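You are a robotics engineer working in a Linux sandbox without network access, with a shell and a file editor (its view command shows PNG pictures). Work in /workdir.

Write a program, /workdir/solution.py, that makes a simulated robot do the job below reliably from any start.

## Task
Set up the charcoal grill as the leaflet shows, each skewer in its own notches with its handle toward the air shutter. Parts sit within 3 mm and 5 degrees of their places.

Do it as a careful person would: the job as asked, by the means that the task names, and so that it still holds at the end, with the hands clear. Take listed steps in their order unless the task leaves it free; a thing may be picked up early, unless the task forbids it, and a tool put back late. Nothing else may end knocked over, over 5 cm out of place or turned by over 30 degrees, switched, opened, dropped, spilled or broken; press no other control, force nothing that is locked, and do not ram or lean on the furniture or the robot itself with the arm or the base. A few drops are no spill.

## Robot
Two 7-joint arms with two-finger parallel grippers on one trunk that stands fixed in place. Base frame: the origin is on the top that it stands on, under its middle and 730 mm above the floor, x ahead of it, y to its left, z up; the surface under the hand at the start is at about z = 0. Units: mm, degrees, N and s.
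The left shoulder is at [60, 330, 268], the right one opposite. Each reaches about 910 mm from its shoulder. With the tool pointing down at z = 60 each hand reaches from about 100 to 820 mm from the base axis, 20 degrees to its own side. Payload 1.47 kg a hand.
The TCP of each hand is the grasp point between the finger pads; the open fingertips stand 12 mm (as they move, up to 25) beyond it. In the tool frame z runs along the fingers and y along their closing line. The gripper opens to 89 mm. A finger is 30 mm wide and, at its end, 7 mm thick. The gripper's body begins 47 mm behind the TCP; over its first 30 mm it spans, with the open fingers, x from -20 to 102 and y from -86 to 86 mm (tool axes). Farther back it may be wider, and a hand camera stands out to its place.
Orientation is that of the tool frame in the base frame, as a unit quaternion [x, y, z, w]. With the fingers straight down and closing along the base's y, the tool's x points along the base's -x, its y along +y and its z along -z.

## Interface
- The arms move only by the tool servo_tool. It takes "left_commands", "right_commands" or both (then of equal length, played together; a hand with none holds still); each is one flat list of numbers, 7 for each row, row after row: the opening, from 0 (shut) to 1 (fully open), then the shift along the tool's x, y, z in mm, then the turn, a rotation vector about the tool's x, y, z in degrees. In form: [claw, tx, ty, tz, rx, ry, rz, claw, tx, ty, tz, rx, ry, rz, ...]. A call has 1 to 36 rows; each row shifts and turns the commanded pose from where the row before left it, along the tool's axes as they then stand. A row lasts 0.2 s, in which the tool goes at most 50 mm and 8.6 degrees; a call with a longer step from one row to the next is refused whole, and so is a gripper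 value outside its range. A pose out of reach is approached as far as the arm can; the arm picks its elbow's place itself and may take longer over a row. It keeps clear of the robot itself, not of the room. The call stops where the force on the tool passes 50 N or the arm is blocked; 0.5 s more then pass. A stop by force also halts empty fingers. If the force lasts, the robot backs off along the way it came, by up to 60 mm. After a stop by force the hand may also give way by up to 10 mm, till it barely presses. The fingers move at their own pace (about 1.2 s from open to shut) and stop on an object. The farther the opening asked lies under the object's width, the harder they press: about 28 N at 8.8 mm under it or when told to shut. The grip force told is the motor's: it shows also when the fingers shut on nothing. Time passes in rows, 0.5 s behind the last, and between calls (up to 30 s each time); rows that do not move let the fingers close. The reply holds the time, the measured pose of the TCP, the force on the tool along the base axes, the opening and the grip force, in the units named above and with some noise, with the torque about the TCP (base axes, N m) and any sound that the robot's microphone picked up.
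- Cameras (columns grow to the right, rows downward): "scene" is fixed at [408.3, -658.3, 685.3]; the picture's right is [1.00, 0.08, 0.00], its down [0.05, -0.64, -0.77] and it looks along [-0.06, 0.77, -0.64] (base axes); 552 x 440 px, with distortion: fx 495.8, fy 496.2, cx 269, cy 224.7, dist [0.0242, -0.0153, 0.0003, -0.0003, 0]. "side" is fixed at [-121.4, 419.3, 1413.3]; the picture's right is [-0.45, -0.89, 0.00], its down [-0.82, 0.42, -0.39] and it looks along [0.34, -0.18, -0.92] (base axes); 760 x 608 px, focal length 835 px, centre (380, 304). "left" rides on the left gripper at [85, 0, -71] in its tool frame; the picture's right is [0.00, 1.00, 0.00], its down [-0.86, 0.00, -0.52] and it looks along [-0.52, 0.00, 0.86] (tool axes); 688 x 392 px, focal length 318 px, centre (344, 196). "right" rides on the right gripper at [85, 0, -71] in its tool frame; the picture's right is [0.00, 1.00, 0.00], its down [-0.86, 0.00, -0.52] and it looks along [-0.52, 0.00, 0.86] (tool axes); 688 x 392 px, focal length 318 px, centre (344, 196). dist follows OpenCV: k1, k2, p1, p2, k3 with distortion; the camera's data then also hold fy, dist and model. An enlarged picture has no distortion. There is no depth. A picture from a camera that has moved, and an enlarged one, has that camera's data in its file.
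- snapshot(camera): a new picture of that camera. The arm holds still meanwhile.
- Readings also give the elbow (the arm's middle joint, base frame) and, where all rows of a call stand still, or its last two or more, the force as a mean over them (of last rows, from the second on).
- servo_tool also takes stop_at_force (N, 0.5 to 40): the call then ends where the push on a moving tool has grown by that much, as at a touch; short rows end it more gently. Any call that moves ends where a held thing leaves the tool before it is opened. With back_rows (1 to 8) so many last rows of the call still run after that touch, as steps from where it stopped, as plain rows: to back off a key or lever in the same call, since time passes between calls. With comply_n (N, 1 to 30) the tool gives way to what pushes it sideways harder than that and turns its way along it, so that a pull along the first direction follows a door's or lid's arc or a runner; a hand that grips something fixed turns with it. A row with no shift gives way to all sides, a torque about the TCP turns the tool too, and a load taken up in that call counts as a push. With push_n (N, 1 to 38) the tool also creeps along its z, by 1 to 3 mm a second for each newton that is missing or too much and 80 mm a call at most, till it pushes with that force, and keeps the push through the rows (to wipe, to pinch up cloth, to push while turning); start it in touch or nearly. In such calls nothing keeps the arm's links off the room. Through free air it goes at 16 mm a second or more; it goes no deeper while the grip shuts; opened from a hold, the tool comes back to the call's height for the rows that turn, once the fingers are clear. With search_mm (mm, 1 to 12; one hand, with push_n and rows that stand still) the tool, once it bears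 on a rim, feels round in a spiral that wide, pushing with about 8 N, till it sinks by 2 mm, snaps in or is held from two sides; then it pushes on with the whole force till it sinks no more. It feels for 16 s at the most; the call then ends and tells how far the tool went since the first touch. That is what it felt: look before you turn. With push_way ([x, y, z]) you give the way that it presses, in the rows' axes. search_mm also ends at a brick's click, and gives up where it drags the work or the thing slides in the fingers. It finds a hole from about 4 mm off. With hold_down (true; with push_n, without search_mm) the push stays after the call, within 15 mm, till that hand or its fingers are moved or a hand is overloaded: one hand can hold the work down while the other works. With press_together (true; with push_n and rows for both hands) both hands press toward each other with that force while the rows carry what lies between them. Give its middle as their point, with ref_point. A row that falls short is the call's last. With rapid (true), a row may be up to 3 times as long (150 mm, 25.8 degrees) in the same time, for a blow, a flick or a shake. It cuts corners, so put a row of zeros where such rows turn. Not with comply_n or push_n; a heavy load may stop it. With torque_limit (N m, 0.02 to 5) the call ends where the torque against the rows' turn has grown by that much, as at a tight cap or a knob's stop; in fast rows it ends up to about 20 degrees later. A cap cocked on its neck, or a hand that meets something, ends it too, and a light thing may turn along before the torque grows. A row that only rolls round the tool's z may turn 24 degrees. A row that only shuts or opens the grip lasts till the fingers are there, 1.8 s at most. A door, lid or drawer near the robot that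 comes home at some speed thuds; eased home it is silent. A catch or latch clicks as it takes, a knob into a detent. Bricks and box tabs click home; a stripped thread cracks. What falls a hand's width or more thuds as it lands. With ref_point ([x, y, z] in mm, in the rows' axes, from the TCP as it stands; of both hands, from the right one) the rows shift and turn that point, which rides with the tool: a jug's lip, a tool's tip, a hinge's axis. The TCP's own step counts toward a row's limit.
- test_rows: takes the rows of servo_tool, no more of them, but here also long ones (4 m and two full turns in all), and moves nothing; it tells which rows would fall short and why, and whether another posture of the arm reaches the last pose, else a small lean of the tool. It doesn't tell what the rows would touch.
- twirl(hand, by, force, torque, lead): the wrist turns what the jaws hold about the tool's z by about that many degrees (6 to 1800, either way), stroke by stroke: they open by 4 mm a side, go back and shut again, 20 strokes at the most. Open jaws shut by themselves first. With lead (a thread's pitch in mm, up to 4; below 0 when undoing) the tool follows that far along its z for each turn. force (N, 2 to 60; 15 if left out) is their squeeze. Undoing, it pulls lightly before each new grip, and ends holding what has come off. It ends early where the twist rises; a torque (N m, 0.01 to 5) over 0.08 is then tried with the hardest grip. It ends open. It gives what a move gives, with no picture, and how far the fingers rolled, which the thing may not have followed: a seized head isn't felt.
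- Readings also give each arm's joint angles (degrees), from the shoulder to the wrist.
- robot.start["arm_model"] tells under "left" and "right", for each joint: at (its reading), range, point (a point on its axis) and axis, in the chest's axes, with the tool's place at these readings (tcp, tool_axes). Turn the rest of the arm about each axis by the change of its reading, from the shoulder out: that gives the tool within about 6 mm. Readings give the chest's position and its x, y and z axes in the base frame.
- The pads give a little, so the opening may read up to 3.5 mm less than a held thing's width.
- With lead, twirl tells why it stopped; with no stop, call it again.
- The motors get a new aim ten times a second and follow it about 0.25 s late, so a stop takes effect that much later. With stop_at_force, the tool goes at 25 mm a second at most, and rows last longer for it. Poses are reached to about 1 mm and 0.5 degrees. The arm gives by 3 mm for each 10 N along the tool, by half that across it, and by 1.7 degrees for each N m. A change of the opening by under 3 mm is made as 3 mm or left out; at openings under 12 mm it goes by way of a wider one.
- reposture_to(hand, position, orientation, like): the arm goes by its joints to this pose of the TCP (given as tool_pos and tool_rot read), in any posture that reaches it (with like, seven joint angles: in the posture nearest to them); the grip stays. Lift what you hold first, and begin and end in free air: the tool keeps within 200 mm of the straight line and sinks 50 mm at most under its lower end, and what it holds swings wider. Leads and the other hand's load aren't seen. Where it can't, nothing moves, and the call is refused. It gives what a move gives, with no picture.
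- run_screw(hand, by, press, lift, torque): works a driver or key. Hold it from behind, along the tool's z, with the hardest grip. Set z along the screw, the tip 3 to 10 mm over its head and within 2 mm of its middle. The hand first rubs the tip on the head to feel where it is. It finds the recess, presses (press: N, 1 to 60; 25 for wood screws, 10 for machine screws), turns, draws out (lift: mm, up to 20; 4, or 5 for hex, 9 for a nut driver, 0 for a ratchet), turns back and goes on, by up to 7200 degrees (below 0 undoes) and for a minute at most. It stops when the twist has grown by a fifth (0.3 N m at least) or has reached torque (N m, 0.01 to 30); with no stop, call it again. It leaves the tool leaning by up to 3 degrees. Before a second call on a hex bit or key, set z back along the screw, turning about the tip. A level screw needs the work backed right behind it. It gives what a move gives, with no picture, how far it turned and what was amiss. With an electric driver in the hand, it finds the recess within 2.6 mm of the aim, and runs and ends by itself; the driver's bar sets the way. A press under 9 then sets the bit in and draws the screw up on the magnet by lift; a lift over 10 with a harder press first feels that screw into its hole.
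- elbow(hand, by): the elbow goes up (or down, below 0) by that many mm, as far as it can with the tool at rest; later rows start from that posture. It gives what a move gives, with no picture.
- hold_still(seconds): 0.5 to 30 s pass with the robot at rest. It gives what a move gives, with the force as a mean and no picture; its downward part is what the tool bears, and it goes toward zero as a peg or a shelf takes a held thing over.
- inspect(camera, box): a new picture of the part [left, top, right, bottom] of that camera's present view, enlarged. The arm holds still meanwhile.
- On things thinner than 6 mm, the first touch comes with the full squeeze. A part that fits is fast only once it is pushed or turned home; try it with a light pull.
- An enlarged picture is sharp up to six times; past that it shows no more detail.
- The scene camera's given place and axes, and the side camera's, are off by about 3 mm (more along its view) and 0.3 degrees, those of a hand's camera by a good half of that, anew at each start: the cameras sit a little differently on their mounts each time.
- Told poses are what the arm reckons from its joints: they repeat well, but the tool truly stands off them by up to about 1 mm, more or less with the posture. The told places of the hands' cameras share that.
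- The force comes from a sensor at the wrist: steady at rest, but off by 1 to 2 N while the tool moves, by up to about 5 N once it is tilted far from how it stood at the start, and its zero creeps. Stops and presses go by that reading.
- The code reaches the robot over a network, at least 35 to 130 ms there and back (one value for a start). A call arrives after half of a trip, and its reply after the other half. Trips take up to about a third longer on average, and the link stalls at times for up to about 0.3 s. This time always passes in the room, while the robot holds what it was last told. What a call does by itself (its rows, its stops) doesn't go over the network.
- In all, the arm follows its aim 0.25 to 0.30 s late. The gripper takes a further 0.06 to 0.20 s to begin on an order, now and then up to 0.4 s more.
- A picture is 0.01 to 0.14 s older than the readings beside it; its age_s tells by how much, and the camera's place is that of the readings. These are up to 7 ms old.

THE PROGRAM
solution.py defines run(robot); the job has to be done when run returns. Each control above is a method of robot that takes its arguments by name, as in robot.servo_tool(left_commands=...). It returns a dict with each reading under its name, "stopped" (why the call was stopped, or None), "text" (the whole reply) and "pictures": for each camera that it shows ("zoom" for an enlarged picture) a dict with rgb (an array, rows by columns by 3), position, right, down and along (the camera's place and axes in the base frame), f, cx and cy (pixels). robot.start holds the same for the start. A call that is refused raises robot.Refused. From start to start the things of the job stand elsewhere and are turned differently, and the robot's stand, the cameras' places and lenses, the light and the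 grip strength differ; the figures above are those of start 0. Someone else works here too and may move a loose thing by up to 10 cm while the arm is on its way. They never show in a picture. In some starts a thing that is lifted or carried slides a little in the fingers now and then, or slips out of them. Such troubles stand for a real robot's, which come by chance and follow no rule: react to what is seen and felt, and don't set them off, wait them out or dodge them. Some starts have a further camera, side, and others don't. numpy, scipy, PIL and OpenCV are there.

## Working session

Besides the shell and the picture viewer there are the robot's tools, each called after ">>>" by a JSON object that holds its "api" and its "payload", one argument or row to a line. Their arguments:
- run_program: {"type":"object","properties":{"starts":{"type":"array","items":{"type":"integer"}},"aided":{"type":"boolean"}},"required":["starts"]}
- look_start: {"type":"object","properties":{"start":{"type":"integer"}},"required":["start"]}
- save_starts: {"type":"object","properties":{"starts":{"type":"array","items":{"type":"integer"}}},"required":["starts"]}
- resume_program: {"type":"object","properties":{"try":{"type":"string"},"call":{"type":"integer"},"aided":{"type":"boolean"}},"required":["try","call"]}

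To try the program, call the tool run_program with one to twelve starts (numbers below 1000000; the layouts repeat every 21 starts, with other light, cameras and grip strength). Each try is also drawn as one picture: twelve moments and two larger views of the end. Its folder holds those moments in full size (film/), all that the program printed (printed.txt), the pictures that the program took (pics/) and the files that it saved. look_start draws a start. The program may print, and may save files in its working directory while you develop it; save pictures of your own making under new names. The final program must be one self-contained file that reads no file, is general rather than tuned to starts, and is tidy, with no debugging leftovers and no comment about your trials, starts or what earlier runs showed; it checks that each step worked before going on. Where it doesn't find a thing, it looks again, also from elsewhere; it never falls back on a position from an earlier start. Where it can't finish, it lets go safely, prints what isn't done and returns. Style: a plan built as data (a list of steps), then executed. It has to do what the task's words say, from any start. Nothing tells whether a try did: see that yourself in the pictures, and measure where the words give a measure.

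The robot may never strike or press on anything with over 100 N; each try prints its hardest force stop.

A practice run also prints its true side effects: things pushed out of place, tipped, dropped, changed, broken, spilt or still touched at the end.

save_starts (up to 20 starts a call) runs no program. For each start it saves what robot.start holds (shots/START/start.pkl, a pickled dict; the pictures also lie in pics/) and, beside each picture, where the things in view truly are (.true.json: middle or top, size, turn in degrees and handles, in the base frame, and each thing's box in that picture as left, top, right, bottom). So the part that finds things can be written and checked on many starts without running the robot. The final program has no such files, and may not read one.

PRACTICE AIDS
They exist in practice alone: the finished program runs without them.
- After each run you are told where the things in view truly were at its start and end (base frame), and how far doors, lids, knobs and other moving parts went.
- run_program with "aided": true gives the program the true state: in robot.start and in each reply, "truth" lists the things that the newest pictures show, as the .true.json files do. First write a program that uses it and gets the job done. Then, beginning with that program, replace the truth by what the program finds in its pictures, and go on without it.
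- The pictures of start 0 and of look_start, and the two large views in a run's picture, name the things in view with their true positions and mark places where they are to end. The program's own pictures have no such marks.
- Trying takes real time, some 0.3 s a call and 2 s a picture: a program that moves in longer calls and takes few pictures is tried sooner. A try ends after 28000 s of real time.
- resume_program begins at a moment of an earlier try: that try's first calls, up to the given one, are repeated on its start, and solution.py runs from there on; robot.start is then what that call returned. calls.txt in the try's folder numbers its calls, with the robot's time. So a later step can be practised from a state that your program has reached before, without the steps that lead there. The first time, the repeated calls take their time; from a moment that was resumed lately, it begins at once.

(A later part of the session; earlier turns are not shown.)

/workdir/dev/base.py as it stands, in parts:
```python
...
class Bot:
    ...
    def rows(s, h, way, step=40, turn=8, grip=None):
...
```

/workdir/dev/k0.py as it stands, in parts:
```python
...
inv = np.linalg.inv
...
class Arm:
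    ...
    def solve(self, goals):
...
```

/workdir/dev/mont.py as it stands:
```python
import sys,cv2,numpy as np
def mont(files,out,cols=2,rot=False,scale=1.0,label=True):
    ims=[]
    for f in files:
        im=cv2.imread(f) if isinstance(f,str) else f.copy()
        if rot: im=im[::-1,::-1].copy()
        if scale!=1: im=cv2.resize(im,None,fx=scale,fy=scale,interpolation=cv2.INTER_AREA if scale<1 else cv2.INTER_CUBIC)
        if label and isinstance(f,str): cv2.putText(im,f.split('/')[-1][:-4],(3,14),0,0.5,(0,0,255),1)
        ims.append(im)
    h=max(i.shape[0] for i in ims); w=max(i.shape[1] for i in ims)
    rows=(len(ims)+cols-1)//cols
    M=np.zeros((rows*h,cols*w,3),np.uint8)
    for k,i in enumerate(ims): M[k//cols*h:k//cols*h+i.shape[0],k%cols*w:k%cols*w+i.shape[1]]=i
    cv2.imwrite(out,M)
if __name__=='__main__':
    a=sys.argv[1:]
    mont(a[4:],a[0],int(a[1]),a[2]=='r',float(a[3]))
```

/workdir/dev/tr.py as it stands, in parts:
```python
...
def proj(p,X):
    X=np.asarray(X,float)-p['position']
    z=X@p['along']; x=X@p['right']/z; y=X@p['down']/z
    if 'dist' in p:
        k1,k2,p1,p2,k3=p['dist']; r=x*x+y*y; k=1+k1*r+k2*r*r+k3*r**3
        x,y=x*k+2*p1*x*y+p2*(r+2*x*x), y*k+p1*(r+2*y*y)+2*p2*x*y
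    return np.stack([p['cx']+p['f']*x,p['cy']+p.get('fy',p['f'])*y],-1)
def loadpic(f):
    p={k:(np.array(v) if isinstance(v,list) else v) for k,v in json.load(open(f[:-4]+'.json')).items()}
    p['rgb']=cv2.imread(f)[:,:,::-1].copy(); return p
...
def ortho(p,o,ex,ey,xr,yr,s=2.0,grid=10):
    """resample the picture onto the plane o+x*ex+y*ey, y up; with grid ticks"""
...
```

```bash
cd /workdir; head -12 runs/006_start9/printed.txt; ls runs/006_start9/pics/*.png | sed 's/.*\///' | tr '\n' ' '; python3 dev/mont.py v/m.png 2 r 1 $(ls runs/006_start9/pics/0*zoom.png | head -12 | tail -10)
```

```text
travel left want [-63. -31.   0. 117.   0.  94.  -3.] [0. 0.] got [-18.4, -37.5, -27.5, 116.7, -16.3, 97.1, 16.7] err [ 1.6  1.2 -1.2] dt 9.6
rep right want [ 61. -10.   0. 124.  23.  41. -44.] [0.] got [62.1, -10.4, -1.4, 124.2, 22.3, 40.5, -42.8] err [-0.1  0.6  0.4] dt 2.8
travel right want [ 54. -24.   0. 154.  64.  27. -89.] [0. 0.] got [69.4, -24.9, -14.6, 154.6, 56.4, 21.7, -84.4] err [ 0.3 -0.   0.2] dt 2.2
travel right want [ 57. -16.   0. 144.  34.  30. -59.] [0. 0.] got [60.3, -16.2, -2.7, 144.0, 33.0, 29.1, -58.1] err [ 0.2 -0.3 -0.4] dt 1.9
travel right want [   1.   -9.    0.  170.   89.   83. -162.] [0. 0.] got [49.7, -13.7, -49.1, 169.6, 85.4, 73.4, -161.3] err [ 1.6 -0.3  0.7] dt 4.0
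travel right want [   9.   29.    0.  114.   65.   98. -125.] [0. 0.] got [43.9, 37.4, -41.4, 112.7, 78.6, 115.8, -130.0] err [-0.6  0.  -0.5] dt 2.5
travel right want [ 45.   3.   0. 127.  41.  34. -76.] [0. 0.] got [104.2, 5.8, -60.4, 126.3, 47.6, 37.4, -80.9] err [0.6 0.1 0.8] dt 3.0
travel right want [ 86.  12.   0. 117. -66.  65. 126.] [0. 0.] got [115.0, 13.5, -32.4, 117.8, -58.6, 59.2, 120.2] err [ 1.2 -4.1 -4.2] dt 7.3
travel right want [ 68. -43.   0. 177.  58.  22. -70.] [0. 0.] got [94.1, -54.0, -57.4, 178.4, -42.4, 17.1, -7.5] err [ 0.6 -0.9  0.2] dt 6.4
stopped stopped in row 8 (right hand): the force on the tool passed its limit at 72 N (the readings are from after the stop); the commanded pose is now the measured one
travel right want [ -1.  29.   0. 159.  70.  85. 168.] [0. 0.] got [106.4, -31.6, -88.2, 170.3, 32.3, 34.3, 97.3] err [-25.9   6.1 -13. ] dt 10.2
travel right want [   9.   32.    0.  124.   49.  100. -160.] [0. 0.] got [112.7, -97.7, -107.4, 128.0, -20.0, 76.4, -95.8] err [-0.6 -0.2 -1. ] dt 7.6
000_left.png 000_right.png 000_scene.png 000_side.png 009_right.png 010_zoom.png 013_right.png 014_zoom.png 015_zoom.png 019_right.png 020_zoom.png 024_right.png 025_zoom.png 026_zoom.png 030_right.png 031_zoom.png 032_zoom.png 033_zoom.png 036_right.png 037_zoom.png 038_zoom.png 042_right.png 043_zoom.png 047_right.png 048_zoom.png 053_right.png 054_zoom.png 058_right.png 059_zoom.png 063_right.png 064_zoom.png 068_right.png 069_zoom.png 073_right.png 074_zoom.png 078_right.png 079_zoom.png 084_left.png 085_zoom.png 089_left.png 090_zoom.png 094_left.png 095_zoom.png 096_zoom.png 100_left.png 101_zoom.png 102_zoom.png 105_left.png 106_zoom.png 107_zoom.png 111_left.png 112_zoom.png 113_zoom.png 117_left.png 118_zoom.png 119_zoom.png 
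```

View /workdir/v/m.png

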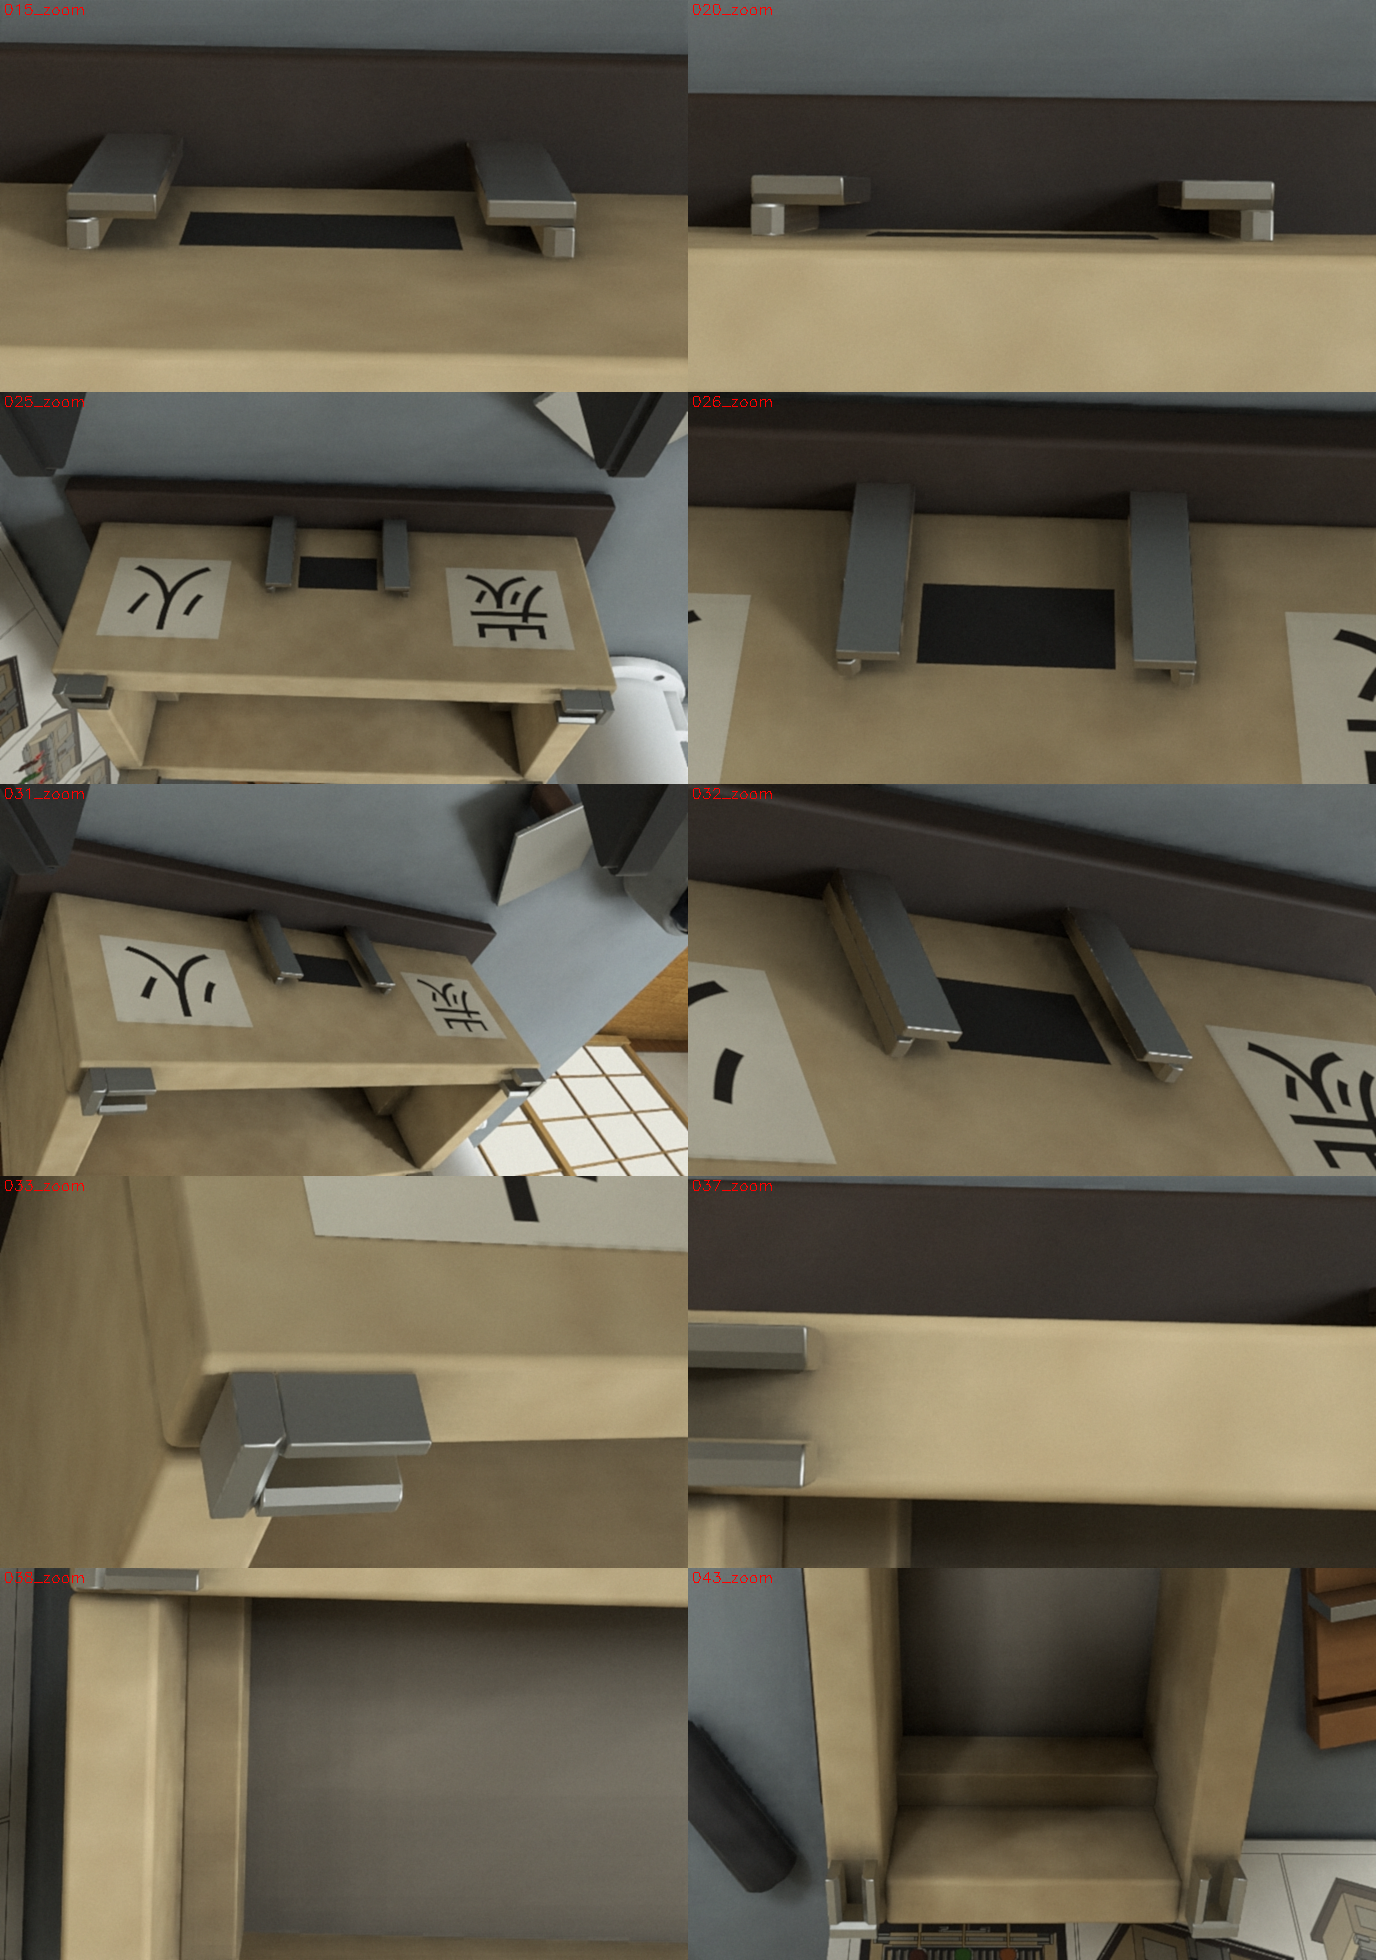

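```bash
cd /workdir; d=runs/006_start9/pics; python3 dev/mont.py v/m.png 3 r 0.8 $d/{048,054,059,064,069,074,079,095,096,101,102,107,112,113,118}_zoom.png
```

```text
(no output)
```

View /workdir/v/m.png

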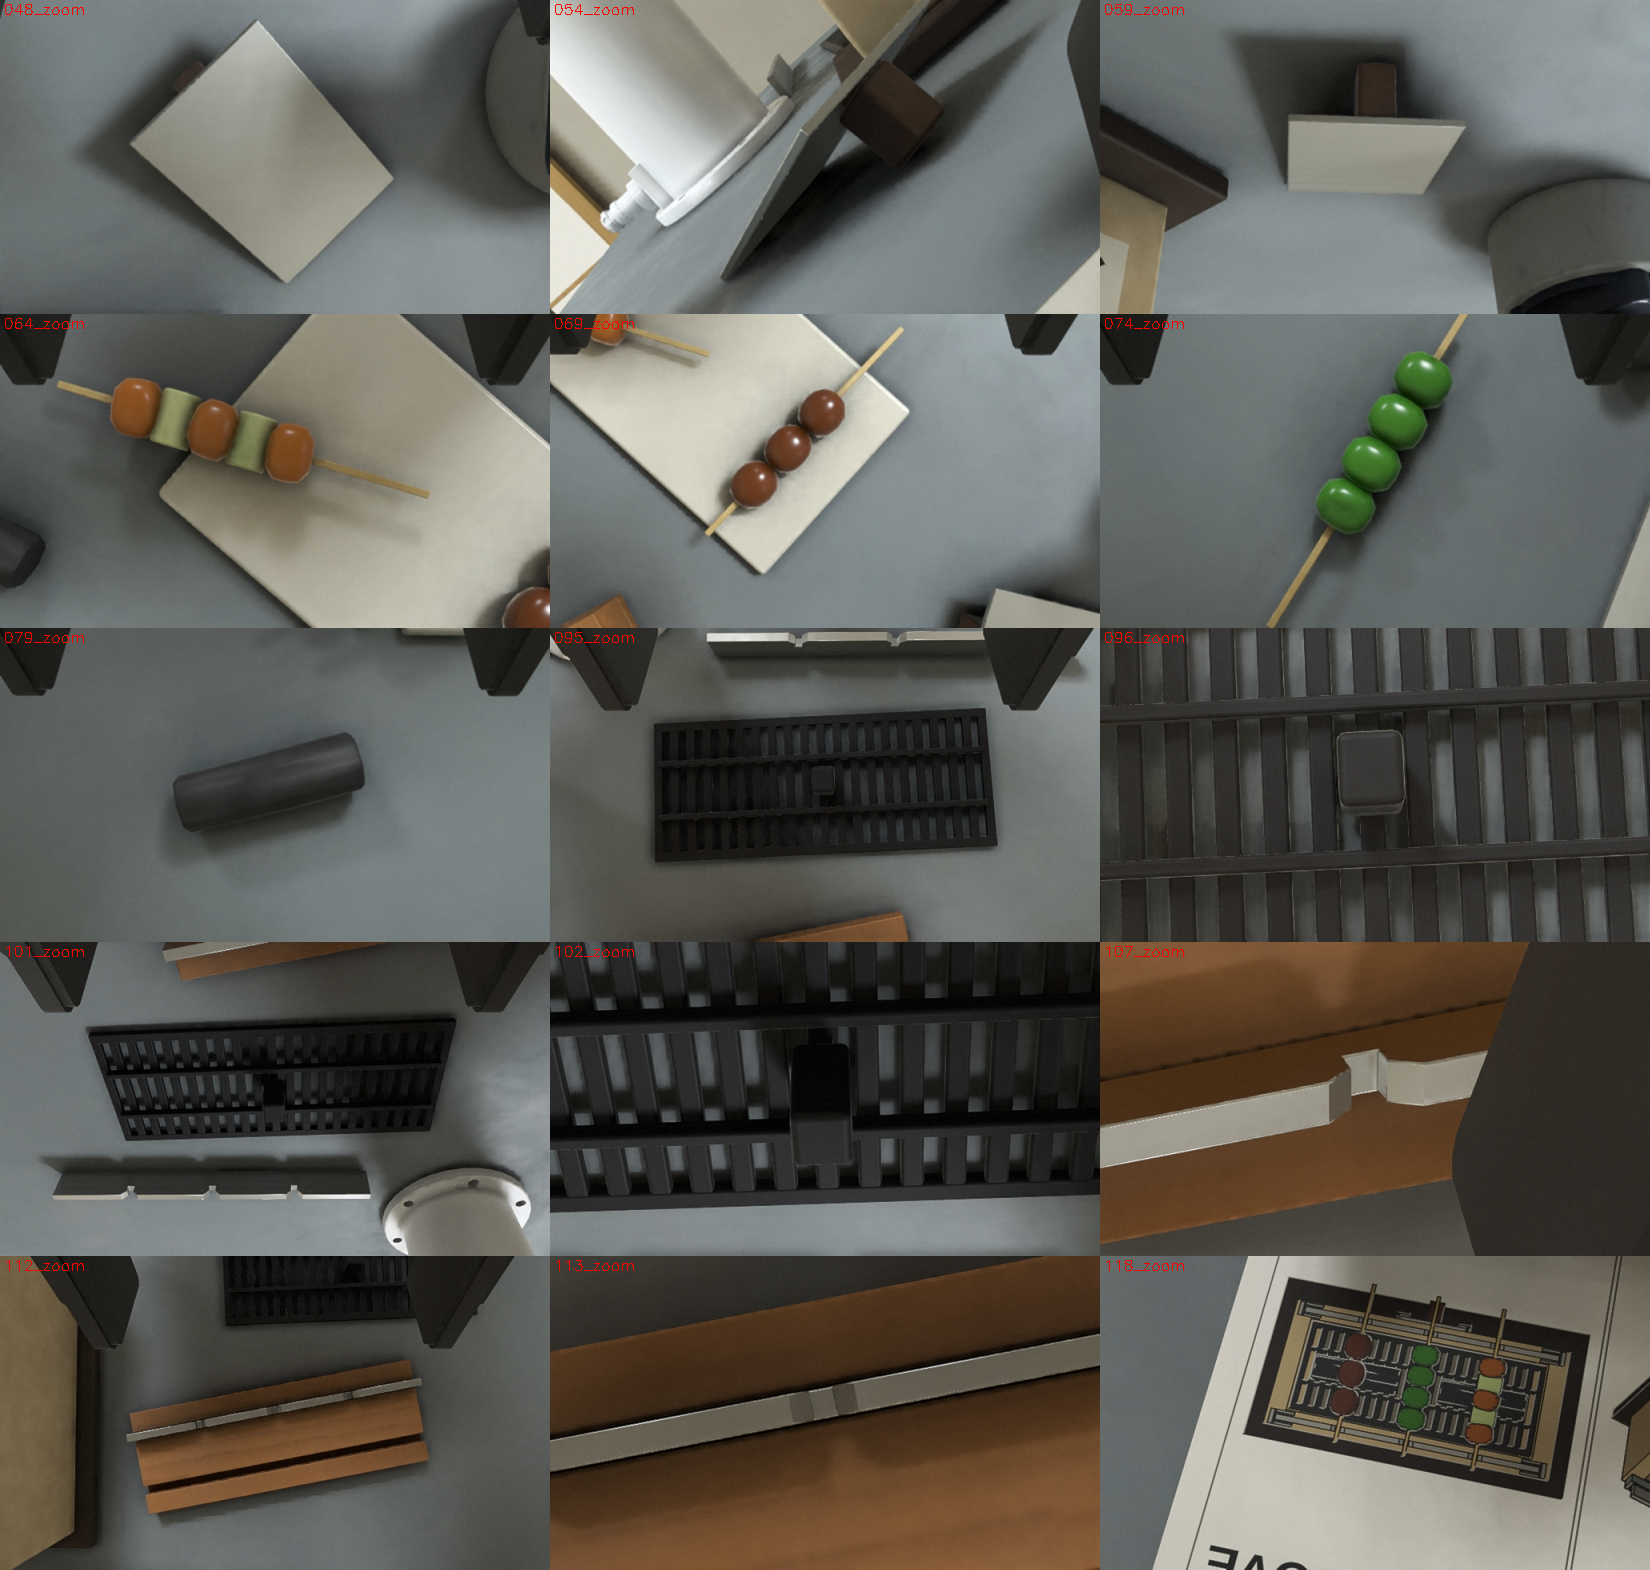

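```bash
cd /workdir; python3 -c "
import sys; sys.path.insert(0,'dev')
from tr import *
from mont import mont
d='runs/006_start9/pics/'
a=np.radians(-1); ex=[np.cos(a),np.sin(a),0]; ey=np.array([-np.sin(a),np.cos(a),0]); c=np.array([281,180,0.])
ims=[ortho(loadpic(d+'010_zoom.png'),c+[0,0,110],ex,ey,(-160,160),(-90,90),4),ortho(loadpic(d+'025_zoom.png'),c-68*ey,ex,[0,0,1],(-160,160),(-10,135),4)]
cv2.imwrite('v/m.png',np.vstack(ims))
"
```

```text
(no output)
```

View /workdir/v/m.png

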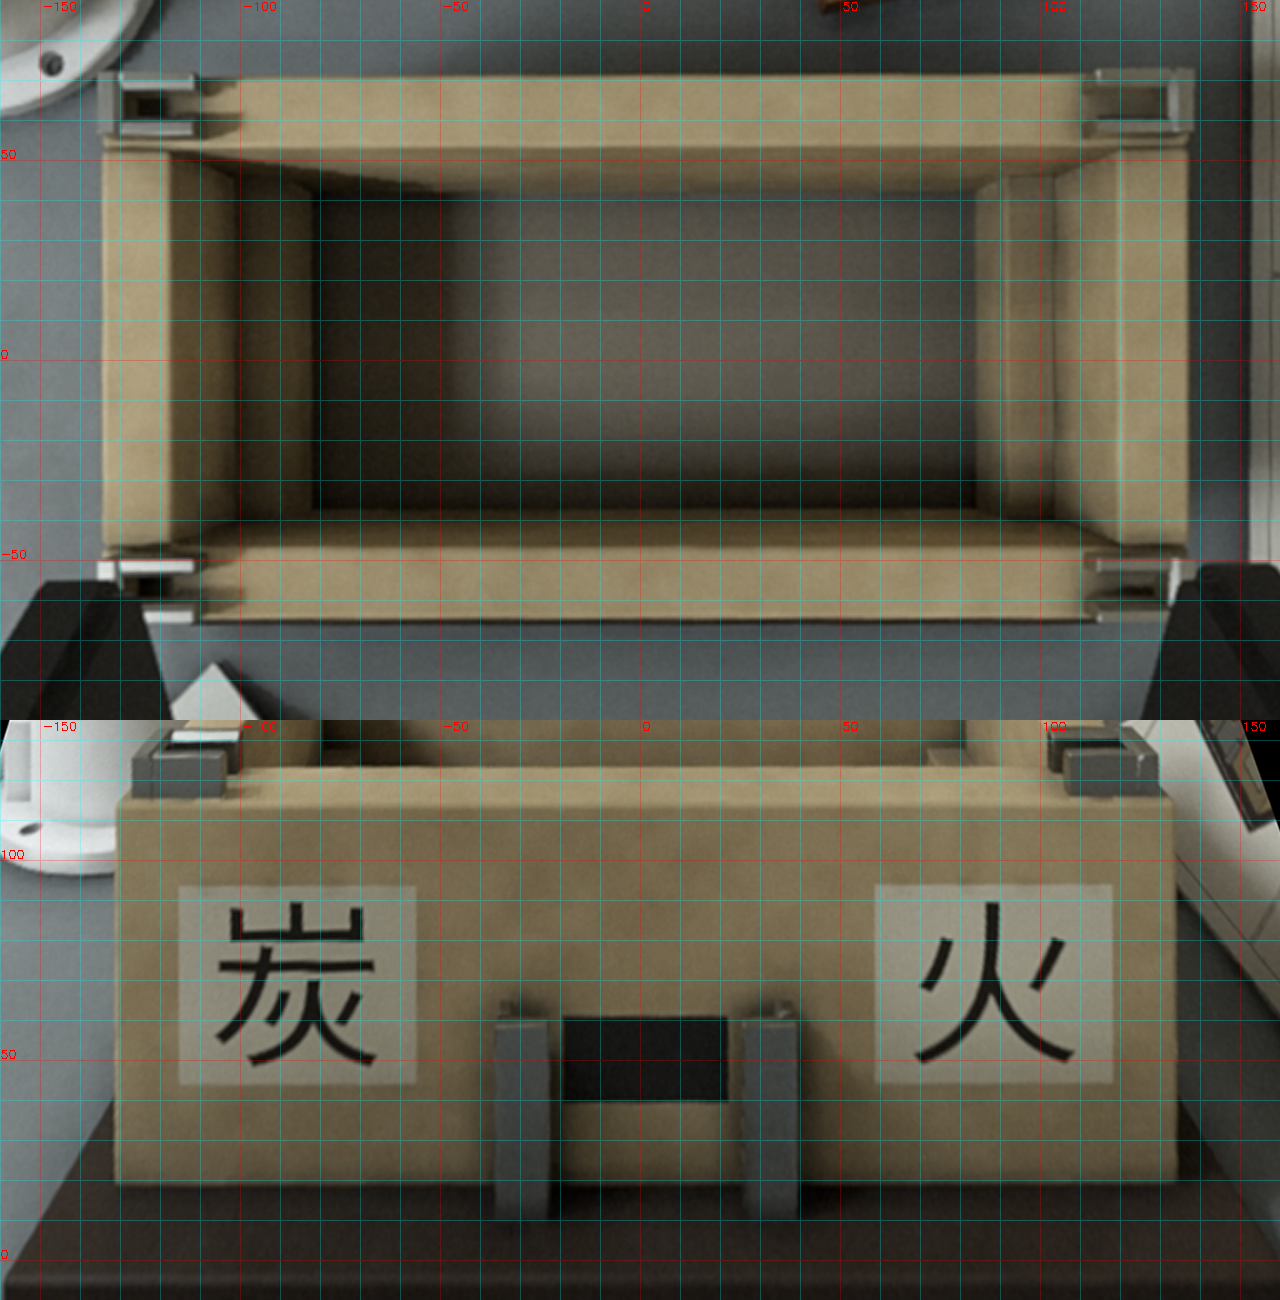

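```bash
cd /workdir; mkdir -p src; cat > src/a_geometry.py <<'EOF'
import itertools
import math

import cv2
import numpy as np
from numpy.linalg import inv, norm
from scipy.spatial.transform import Rotation


# ---------------------------------------------------------------- geometry (mm, degrees; poses are 4 x 4)

def unit(v):
    v = np.asarray(v, float)
    return v / np.maximum(norm(v, axis=-1, keepdims=True), 1e-9)


def pose(at=(0, 0, 0), x=0.0, y=0.0, z=0.0):
    """The pose at a point, turned about the fixed x, y and z axes in that order."""
    T = np.eye(4)
    T[:3, :3] = Rotation.from_euler('xyz', [x, y, z], degrees=True).as_matrix()
    T[:3, 3] = at
    return T


def frame(at, *axes):
    """The pose at a point whose axes are nearest to the three given ones."""
    u, _, vt = np.linalg.svd(np.column_stack(axes))
    T = np.eye(4)
    T[:3, :3], T[:3, 3] = u @ vt, at
    return T


def nudge(step):
    """The pose made of a shift and a rotation vector in degrees."""
    T = np.eye(4)
    T[:3, :3], T[:3, 3] = Rotation.from_rotvec(step[3:], degrees=True).as_matrix(), step[:3]
    return T


def offset(A, B):
    """The shift and rotation vector that lead from A to B, in A's axes."""
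    D = inv(A) @ B
    return np.r_[D[:3, 3], Rotation.from_matrix(D[:3, :3]).as_rotvec(degrees=True)]


def raised(T, by):
    return pose((0, 0, by)) @ T


def apply(T, points):
    return np.asarray(points, float) @ np.swapaxes(T[..., :3, :3], -1, -2) + (T[:3, 3] if T.ndim == 2 else T[:, None, :3, 3])


def heading(v):
    return math.degrees(math.atan2(v[1], v[0]))


def box(x, y, z, bevel=0.0):
    """A box from its three ranges; a single number is a range to both sides of zero."""
    ranges = np.array([(-r, r) if np.isscalar(r) else sorted(r) for r in (x, y, z)], float)
    return np.r_[ranges.mean(1), np.ptp(ranges, axis=1) / 2, bevel]


def mirrored(b, axes):
    """A box together with its mirror images along the named axes."""
    signs = itertools.product(*[(1, -1) if a in axes else (1,) for a in 'xyz'])
    return [np.r_[b[:3] * s, b[3:]] for s in signs]


def distance_to(boxes, points):
    """Signed distance from each point to the nearest of the boxes."""
    q = np.abs(points[..., None, :] - boxes[:, :3]) - boxes[:, 3:6]
    return (norm(np.maximum(q, 0), axis=-1) + np.minimum(q.max(-1), 0)).min(-1)


def hidden_by(boxes, points, eye, grow=0.0):
    """Which of the points the boxes hide from the eye."""
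    ray = (eye - points)[:, None, :]
    ray = np.where(np.abs(ray) < 1e-6, 1e-6, ray)
    middle, half = (boxes[:, :3] - points[:, None, :]) / ray, (boxes[:, 3:6] + grow) / np.abs(ray)
    return (np.maximum((middle - half).max(-1), 0) < np.minimum((middle + half).min(-1), 1)).any(-1)
EOF
cat > dev/geofit.py <<'EOF'
import sys; sys.path.insert(0,'/workdir/dev')
exec(open('/workdir/src/a_geometry.py').read())
import tr
CAMERA = frame([85, 0, -71], [0, 1, 0], [-.856, 0, -.517], [-.517, 0, .856])
class Solid:
    def __init__(s, boxes, spacing=3.0, counts=None):
        s.boxes=np.array(boxes); rows=[]; I=np.eye(3); s.counts=[]; ids=[]
        for bi,b in enumerate(s.boxes):
            for k,s1,s2 in itertools.product(range(3),(1,-1),(1,-1)):
                i,j=(k+1)%3,(k+2)%3; half=b[3+k]-b[6]-0.5
                n=counts[len(s.counts)] if counts else (max(1,int(2*half/spacing)) if half>1 else 0)
                s.counts.append(n)
                for t in (np.arange(n)+.5)/max(n,1)*2-1:
                    rows.append(np.r_[b[:3]+t*half*I[k]+s1*b[3+i]*I[i]+s2*b[3+j]*I[j],I[k],s1*I[i],s2*I[j],b[6]])
        r=np.array(rows); s.P,s.t,s.n1,s.n2,s.r=r[:,:3],r[:,3:6],r[:,6:9],r[:,9:12],r[:,12:]
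    def outline(s,eye):
        v=eye-s.P; f1=(v*s.n1).sum(1)>0; f2=(v*s.n2).sum(1)>0; b=s.n1+s.n2
        side=unit(np.cross(s.t,v)); side*=np.sign((side*b).sum(1))[:,None]
        P=s.P+s.r*(np.where((f1^f2)[:,None],side,unit(b))-b)
        return P,s.t,(f1|f2)&~hidden_by(s.boxes,s.P+0.05*b,eye)
def fingers(w):
    lift=math.sqrt(55**2-(w/2-8.9)**2)-30
    return np.array(mirrored(box(15.5,(w/2,w/2+7),(lift-41,lift)),'y')+mirrored(box(15.5,(w/2-6,w/2+30),(-60,lift-38)),'y')+mirrored(box(12,(w/2,w/2+14),(lift-41,lift-10)),'y'))
class Pic:
    def __init__(s,f,cam):
        p=tr.loadpic(f); s.name=f; s.told=frame(p['position'],p['right'],p['down'],p['along']); s.f=p['f']; s.c=np.array([p['cx'],p['cy']])-.5
        s.rgb=p['rgb']; s.img=cv2.GaussianBlur(np.sqrt(p['rgb'].astype(np.float32)*255),(0,0),0.8); s.cam=cam; s.w=88.8
    def proj(s,X): return X[...,:2]/X[...,2:]*s.f+s.c
    def match(s,uv,n,reach):
        k=np.arange(-reach-1,reach+1.01,0.5); t=n[:,::-1]*[1,-1]
        prof=0
        for a in (-2,0,2):
            m=(uv[:,None]+k[None,:,None]*n[:,None]+a*t[:,None]).astype(np.float32)
            prof=prof+cv2.remap(s.img,m[...,0],m[...,1],cv2.INTER_CUBIC,borderMode=cv2.BORDER_REPLICATE)/3
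        g=norm(prof[:,2:]-prof[:,:-2],axis=-1); k=k[1:-1]
        peak=(g[:,1:-1]>=g[:,2:])&(g[:,1:-1]>=g[:,:-2])
        i=(peak*np.sqrt(g[:,1:-1])*np.exp(-.5*(k[1:-1]/reach*1.5)**2)).argmax(1)+1; r=np.arange(len(i))
        a,b,c=g[r,i-1],g[r,i],g[r,i+1]
        return k[i]+0.5*np.clip((a-c)/(2*(a-2*b+c)-1e-9),-.5,.5), b*peak[r,i-1]
def fit(make,par,free,groups,fix,reaches,fitcam=True,posesig=(1e3,1e3,.01,.01,.01,1e3),jit=(.5,.5,.5,.05,.05,.05),spacing=3.0):
    """groups: list of [T, pics]"""
    pics=[(gi,p) for gi,g in enumerate(groups) for p in g[1]]; cams=sorted({p.cam for _,p in pics})
    keys=sorted({tuple(p.told[:3,3].round(-1)) for _,p in pics}); J0={k:np.zeros(6) for k in keys}
    par0=dict(par); T0=[g[0].copy() for g in groups]
    for reach in reaches:
        S=Solid(make(par),spacing); D=[Solid(make({**par,k:par[k]+.01}),counts=S.counts) for k in free]
        o1=len(free); o2=o1+6*len(groups); o3=o2+6*len(cams); N=o3+6*len(keys); H=np.zeros((N,N)); g=np.zeros(N); res=[]
        for gi,p in pics:
            key=tuple(p.told[:3,3].round(-1)); C=p.told@nudge(fix.setdefault(p.cam,np.zeros(6))+J0[key]); M=inv(C)@groups[gi][0]; eye=inv(M)[:3,3]
            P,t,ok=S.outline(eye); X=apply(M,P); uv=p.proj(X)
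            ok&=(X[:,2]>20)&(uv[:,0]>4)&(uv[:,0]<683)&(uv[:,1]>4)&(uv[:,1]<387)&~hidden_by(fingers(p.w),apply(CAMERA,X),CAMERA[:3,3],3)
            if ok.sum()<3: continue
            P,X,uv=P[ok],X[ok],uv[ok]; d=p.proj(apply(M,P+.1*t[ok]))-uv; n=unit(d)[:,::-1]*[1,-1]
            sc=X[:,2]/p.f; e,st=p.match(uv,n,max(2,int(reach/np.median(sc)))); e=e*sc
            gc=np.c_[n,-(n*X[:,:2]/X[:,2:]).sum(1)]; gp=gc@M[:3,:3]; J=np.zeros((len(e),N))
            for i,Dk in enumerate(D): J[:,i]=((Dk.outline(eye)[0][ok]-P)*gp).sum(1)/.01
            J[:,o1+6*gi:o1+6*gi+6]=np.c_[gp,np.radians(np.cross(P,gp))]
            jc=-np.c_[gc,np.radians(np.cross(X,gc))]; ci=cams.index(p.cam); ki=keys.index(key)
            J[:,o2+6*ci:o2+6*ci+6]=jc; J[:,o3+6*ki:o3+6*ki+6]=jc
            w=np.clip((st-1.5)/6,0,1)/(1+(e/(reach*.3))**2)**2/(0.6**2+(sc*1.0)**2)*(norm(d,axis=1)*sc>.03)
            H+=J.T@(w[:,None]*J); g+=J.T@(w*e); res.append((p,uv,n,e/sc,w,e))
        pr=np.r_[np.full(o1,10.),np.tile(posesig,len(groups)),np.tile([1.5,1.5,1.5,.25,.25,.25] if fitcam else [1e-3]*6,len(cams)),np.tile(jit,len(keys))]
        cur=np.concatenate([[par[k]-par0[k] for k in free]]+[offset(a,b[0]) for a,b in zip(T0,groups)]+[fix[c]*fitcam for c in cams]+[J0[k] for k in keys])
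        x=np.linalg.solve(H+np.diag(pr**-2.),g-cur/pr**2); sd=np.sqrt(np.diag(inv(H+np.diag(pr**-2.))))
        for i,k in enumerate(free): par[k]+=x[i]
        for gi,gr in enumerate(groups): gr[0]=gr[0]@nudge(x[o1+6*gi:o1+6*gi+6])
        for i,c in enumerate(cams): fix[c]=fix[c]+x[o2+6*i:o2+6*i+6]
        for i,k in enumerate(keys): J0[k]=J0[k]+x[o3+6*i:o3+6*i+6]
    np.set_printoptions(precision=2,suppress=True,linewidth=200)
    print({k:(round(float(par[k]),2),round(float(sd[i]),2)) for i,k in enumerate(free)}); print(fix)
    for gr in groups: print(gr[0][:3,3],Rotation.from_matrix(gr[0][:3,:3]).as_euler('xyz',degrees=True))
    print('jit rms',np.sqrt(np.mean([v**2 for v in J0.values()],0)),'res',np.median(np.abs(np.concatenate([r[5] for r in res]))))
    return res
def draw(res):
    out=[]
    for p,uv,n,e,w,_ in res:
        im=p.rgb[:,:,::-1].copy()
        for a,b,ww in zip(uv,n,w):
            t=b[::-1]*[1,-1]*2; cv2.line(im,tuple(((a-t)*16).astype(int)),tuple(((a+t)*16).astype(int)),(0,255,0) if ww>.3 else (0,0,255),1,cv2.LINE_AA,4)
        out.append(im)
    return out
EOF
cat > dev/g1.py <<'EOF'
from geofit import *
from mont import mont
import glob
par=dict(bz=14,ox=134,oy=67,ix=117,iy=49,top=112,lx=102,lz=58,r=1.5,k0=108,k1=126,k2=131,ky0=50.5,ky1=65.5,kt=4,kz=123,gx0=24,gx1=38,gx2=33,gy0=71.5,gy1=75.5,gz=64,ax0=58,ax1=118,az0=42,az1=92,vx=21,vz0=38,vz1=60,bx=150,by=86,br=1.5,kc=121)
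def make(p):
    g=type('o',(),p)
    return ([box(g.bx,g.by,(0,g.bz),g.br)]+mirrored(box(g.ox,(g.iy,g.oy),(g.bz+.1,g.top),g.r),'y')+mirrored(box((g.ix,g.ox),g.iy,(g.bz+.1,g.top),g.r),'x')
      +mirrored(box((g.lx,g.ix+1),g.iy+1,(g.bz,g.lz),g.r),'x')
      +mirrored(box((g.k0,g.k1),(g.ky0,g.ky0+g.kt),(g.top+.1,g.kz)),'xy')+mirrored(box((g.k0,g.k1),(g.ky1-g.kt,g.ky1),(g.top+.1,g.kz)),'xy')+mirrored(box((g.k1,g.k2),(g.ky0,g.ky1),(g.top+.1,g.kz)),'xy')
      +mirrored(box((g.gx0,g.gx1),(-g.gy1,-g.gy0),(g.bz+.1,g.gz)),'x')+mirrored(box((g.gx2,g.gx1),(-g.gy0,-g.oy-.1),(g.bz+.1,g.gz)),'x')
      +mirrored(box((g.ax0,g.ax1),(-g.oy-.2,-g.oy+1),(g.az0,g.az1)),'x')+[box(g.vx,(-g.oy-.2,-g.oy+1),(g.vz0,g.vz1))])
d='/workdir/runs/006_start9/pics/'
g9=[pose([281,180,0],z=-1),[Pic(f,'r9') for f in sorted(glob.glob(d+'*.png')) if 9<=int(f[-len(f.split('/')[-1]):][:3])<=43]+[Pic(f,'r9') for f in sorted(glob.glob('/workdir/runs/005_start9/pics/04[0-8]*.png'))]]
g0=[pose([278,135,0],z=-97),[Pic(f,'l0') for f in sorted(glob.glob('/workdir/runs/004_start0/pics/*.png')) if 4<=int(f.split('/')[-1][:3])<=14]]
fix={}
fit(make,par,[],[g9,g0],fix,[6,6,5,4,3,3])
res=fit(make,par,[k for k in par if k not in('kc','bx','by','r','br')],[g9,g0],fix,[4,4,3,3,3,2,2,2,1.5,1.5,1.2,1.2])
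ims=draw(res); names=[r[0].name.split('/')[-1][:3] for r in res]
mont([ims[names.index(k)] for k in ('010','020','025','026','033','043','006','008')],'/workdir/v/m.png',2)
EOF
cd dev; time python3 g1.py
```

```text
{}
{'r9': array([-1.14,  1.51,  2.78,  0.38, -0.1 ,  0.23]), 'l0': array([-0.08, -0.15, -3.3 , -0.84, -0.71,  0.32])}
[280.55 182.19   0.  ] [-0.04  0.   -1.15]
[284.67 129.07  -0.  ] [ -0.    0.  -97.3]
jit rms [0.37 0.88 1.06 0.18 0.03 0.05] res 0.6943780302827749
{'bz': (15.67, 0.11), 'ox': (132.07, 0.08), 'oy': (65.68, 0.04), 'ix': (114.72, 0.09), 'iy': (48.09, 0.03), 'top': (111.48, 0.15), 'lx': (104.76, 0.4), 'lz': (50.44, 1.32), 'k0': (105.86, 0.09), 'k1': (124.86, 0.12), 'k2': (128.32, 0.12), 'ky0': (49.75, 0.07), 'ky1': (63.91, 0.08), 'kt': (3.7, 0.08), 'kz': (121.69, 0.17), 'gx0': (23.51, 0.05), 'gx1': (36.21, 0.05), 'gx2': (31.83, 0.12), 'gy0': (70.07, 0.1), 'gy1': (73.83, 0.08), 'gz': (61.92, 0.18), 'ax0': (56.76, 0.06), 'ax1': (115.72, 0.09), 'az0': (41.8, 0.14), 'az1': (91.02, 0.15), 'vx': (20.39, 0.08), 'vz0': (37.41, 0.16), 'vz1': (58.59, 0.16)}
{'r9': array([-1.01,  0.28,  6.75,  0.02, -0.22,  0.08]), 'l0': array([ 0.23,  1.71,  3.01, -0.75, -0.11, -0.06])}
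[280.18 181.14   0.  ] [-0.04  0.   -0.97]
[285.66 131.37   0.  ] [ -0.     0.   -96.91]
jit rms [0.3  0.73 0.58 0.04 0.02 0.01] res 0.2777534500570974
real	2m59.520s
user	3m10.475s
sys	0m5.583s
```

View /workdir/v/m.png

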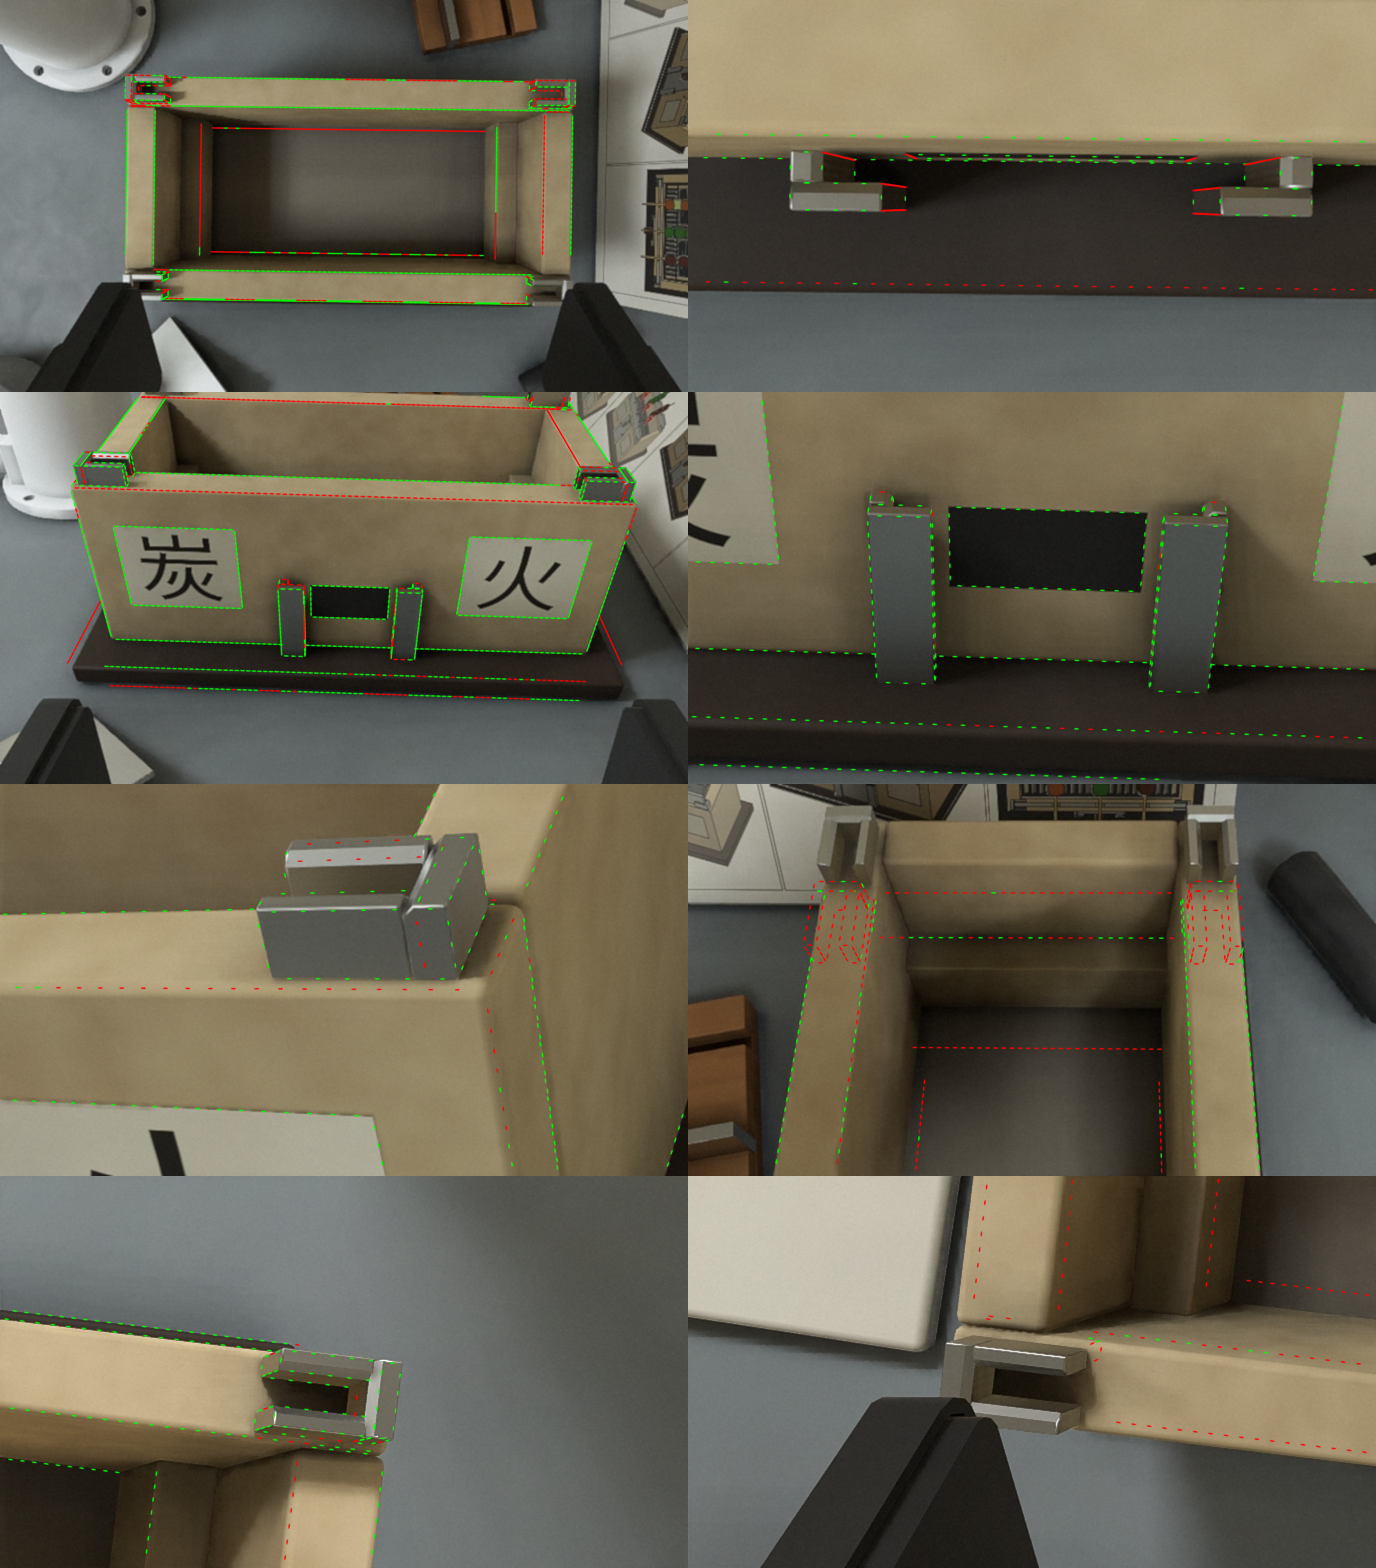

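```bash
cd /workdir/dev; python3 - <<'EOF'
import re
s=open('geofit.py').read()
s=s.replace("def outline(s,eye):","def outline(s,eye,vis=True):").replace("(f1|f2)&~hidden_by(s.boxes,s.P+0.05*b,eye)","vis and (f1|f2)&~hidden_by(s.boxes,s.P+0.05*b,eye)").replace("Dk.outline(eye)[0]","Dk.outline(eye,False)[0]")
s=s.replace("""                for t in (np.arange(n)+.5)/max(n,1)*2-1:
                    rows.append(np.r_[b[:3]+t*half*I[k]+s1*b[3+i]*I[i]+s2*b[3+j]*I[j],I[k],s1*I[i],s2*I[j],b[6]])
        r=np.array(rows);""","""                a=np.tile(np.concatenate([b[:3]+s1*b[3+i]*I[i]+s2*b[3+j]*I[j],I[k],s1*I[i],s2*I[j],b[6:]]),(n,1)); a[:,k]+=((np.arange(n)+.5)/max(n,1)*2-1)*half; rows.append(a)
        r=np.vstack(rows);""").replace("[1.5,1.5,1.5,.25,.25,.25]","[1.,1.,1.,.2,.2,.2]")
open('geofit.py','w').write(s)
s=open('g1.py').read()
s=s.replace("<=43","<=38").replace("bz=14,ox=134,oy=67,ix=117,iy=49,top=112,lx=102,lz=58","bz=14,ox=135,oy=67,ix=117,iy=49,top=112,lx=103,lz=62,fz=24").replace("+mirrored(box((g.lx","+[box(g.ix+1,g.iy+1,(g.bz,g.fz))]+mirrored(box((g.lx").replace("(g.bz,g.lz)","(g.fz+.1,g.lz)").replace("(g.ix,g.ox),g.iy,","(g.ix,g.ox),g.iy,")
s=s.replace("fit(make,par,[],[g9,g0],fix,[6,6,5,4,3,3])","ps=(.3,.3,.01,.01,.01,.4)\nfit(make,par,[],[g9,g0],fix,[6,6,5,4,3,3],posesig=ps)\ng9[0]=pose([281,180,0],z=-1);g0[0]=pose([277.6,135,0],z=-97)").replace("'bx','by',","").replace("1.2,1.2])","1.2,1.2],posesig=ps)").replace("'043'","'038'")
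open('g1.py','w').write(s)
EOF
time OMP_NUM_THREADS=1 python3 g1.py
```

```text
{}
{'r9': array([-1.3 ,  1.44,  2.02,  0.32, -0.07,  0.13]), 'l0': array([ 3.48, -3.99, -0.85, -0.43, -0.2 ,  0.27])}
[280.57 181.54   0.  ] [-0.04 -0.   -1.06]
[278.22 134.67  -0.  ] [ -0.     0.   -97.25]
jit rms [0.44 1.07 1.22 0.18 0.03 0.05] res 0.6401989281906801
{'bz': (12.6, 0.1), 'ox': (134.5, 0.14), 'oy': (66.99, 0.07), 'ix': (116.81, 0.14), 'iy': (49.0, 0.06), 'top': (112.05, 0.15), 'lx': (103.32, 0.23), 'lz': (62.25, 0.67), 'fz': (31.6, 0.67), 'k0': (107.96, 0.13), 'k1': (127.04, 0.18), 'k2': (130.76, 0.17), 'ky0': (50.39, 0.09), 'ky1': (65.01, 0.1), 'kt': (3.9, 0.09), 'kz': (122.45, 0.18), 'gx0': (23.82, 0.06), 'gx1': (36.89, 0.06), 'gx2': (32.56, 0.12), 'gy0': (75.16, 0.13), 'gy1': (75.15, 0.11), 'gz': (61.68, 0.14), 'ax0': (57.78, 0.08), 'ax1': (117.82, 0.14), 'az0': (41.31, 0.13), 'az1': (91.45, 0.15), 'vx': (20.76, 0.09), 'vz0': (36.83, 0.15), 'vz1': (58.42, 0.15), 'bx': (150.26, 0.18), 'by': (88.67, 0.09)}
{'r9': array([-1.12,  0.36,  1.13,  0.08, -0.21,  0.07]), 'l0': array([ 1.82,  1.11,  0.43,  0.77,  0.27, -0.04])}
[280.29 181.56   0.  ] [ 0.   -0.   -0.95]
[277.51 134.84   0.  ] [  0.     0.   -96.91]
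jit rms [0.42 0.66 0.41 0.05 0.02 0.01] res 0.2793585100142616
real	0m24.796s
user	0m23.279s
sys	0m0.689s
```

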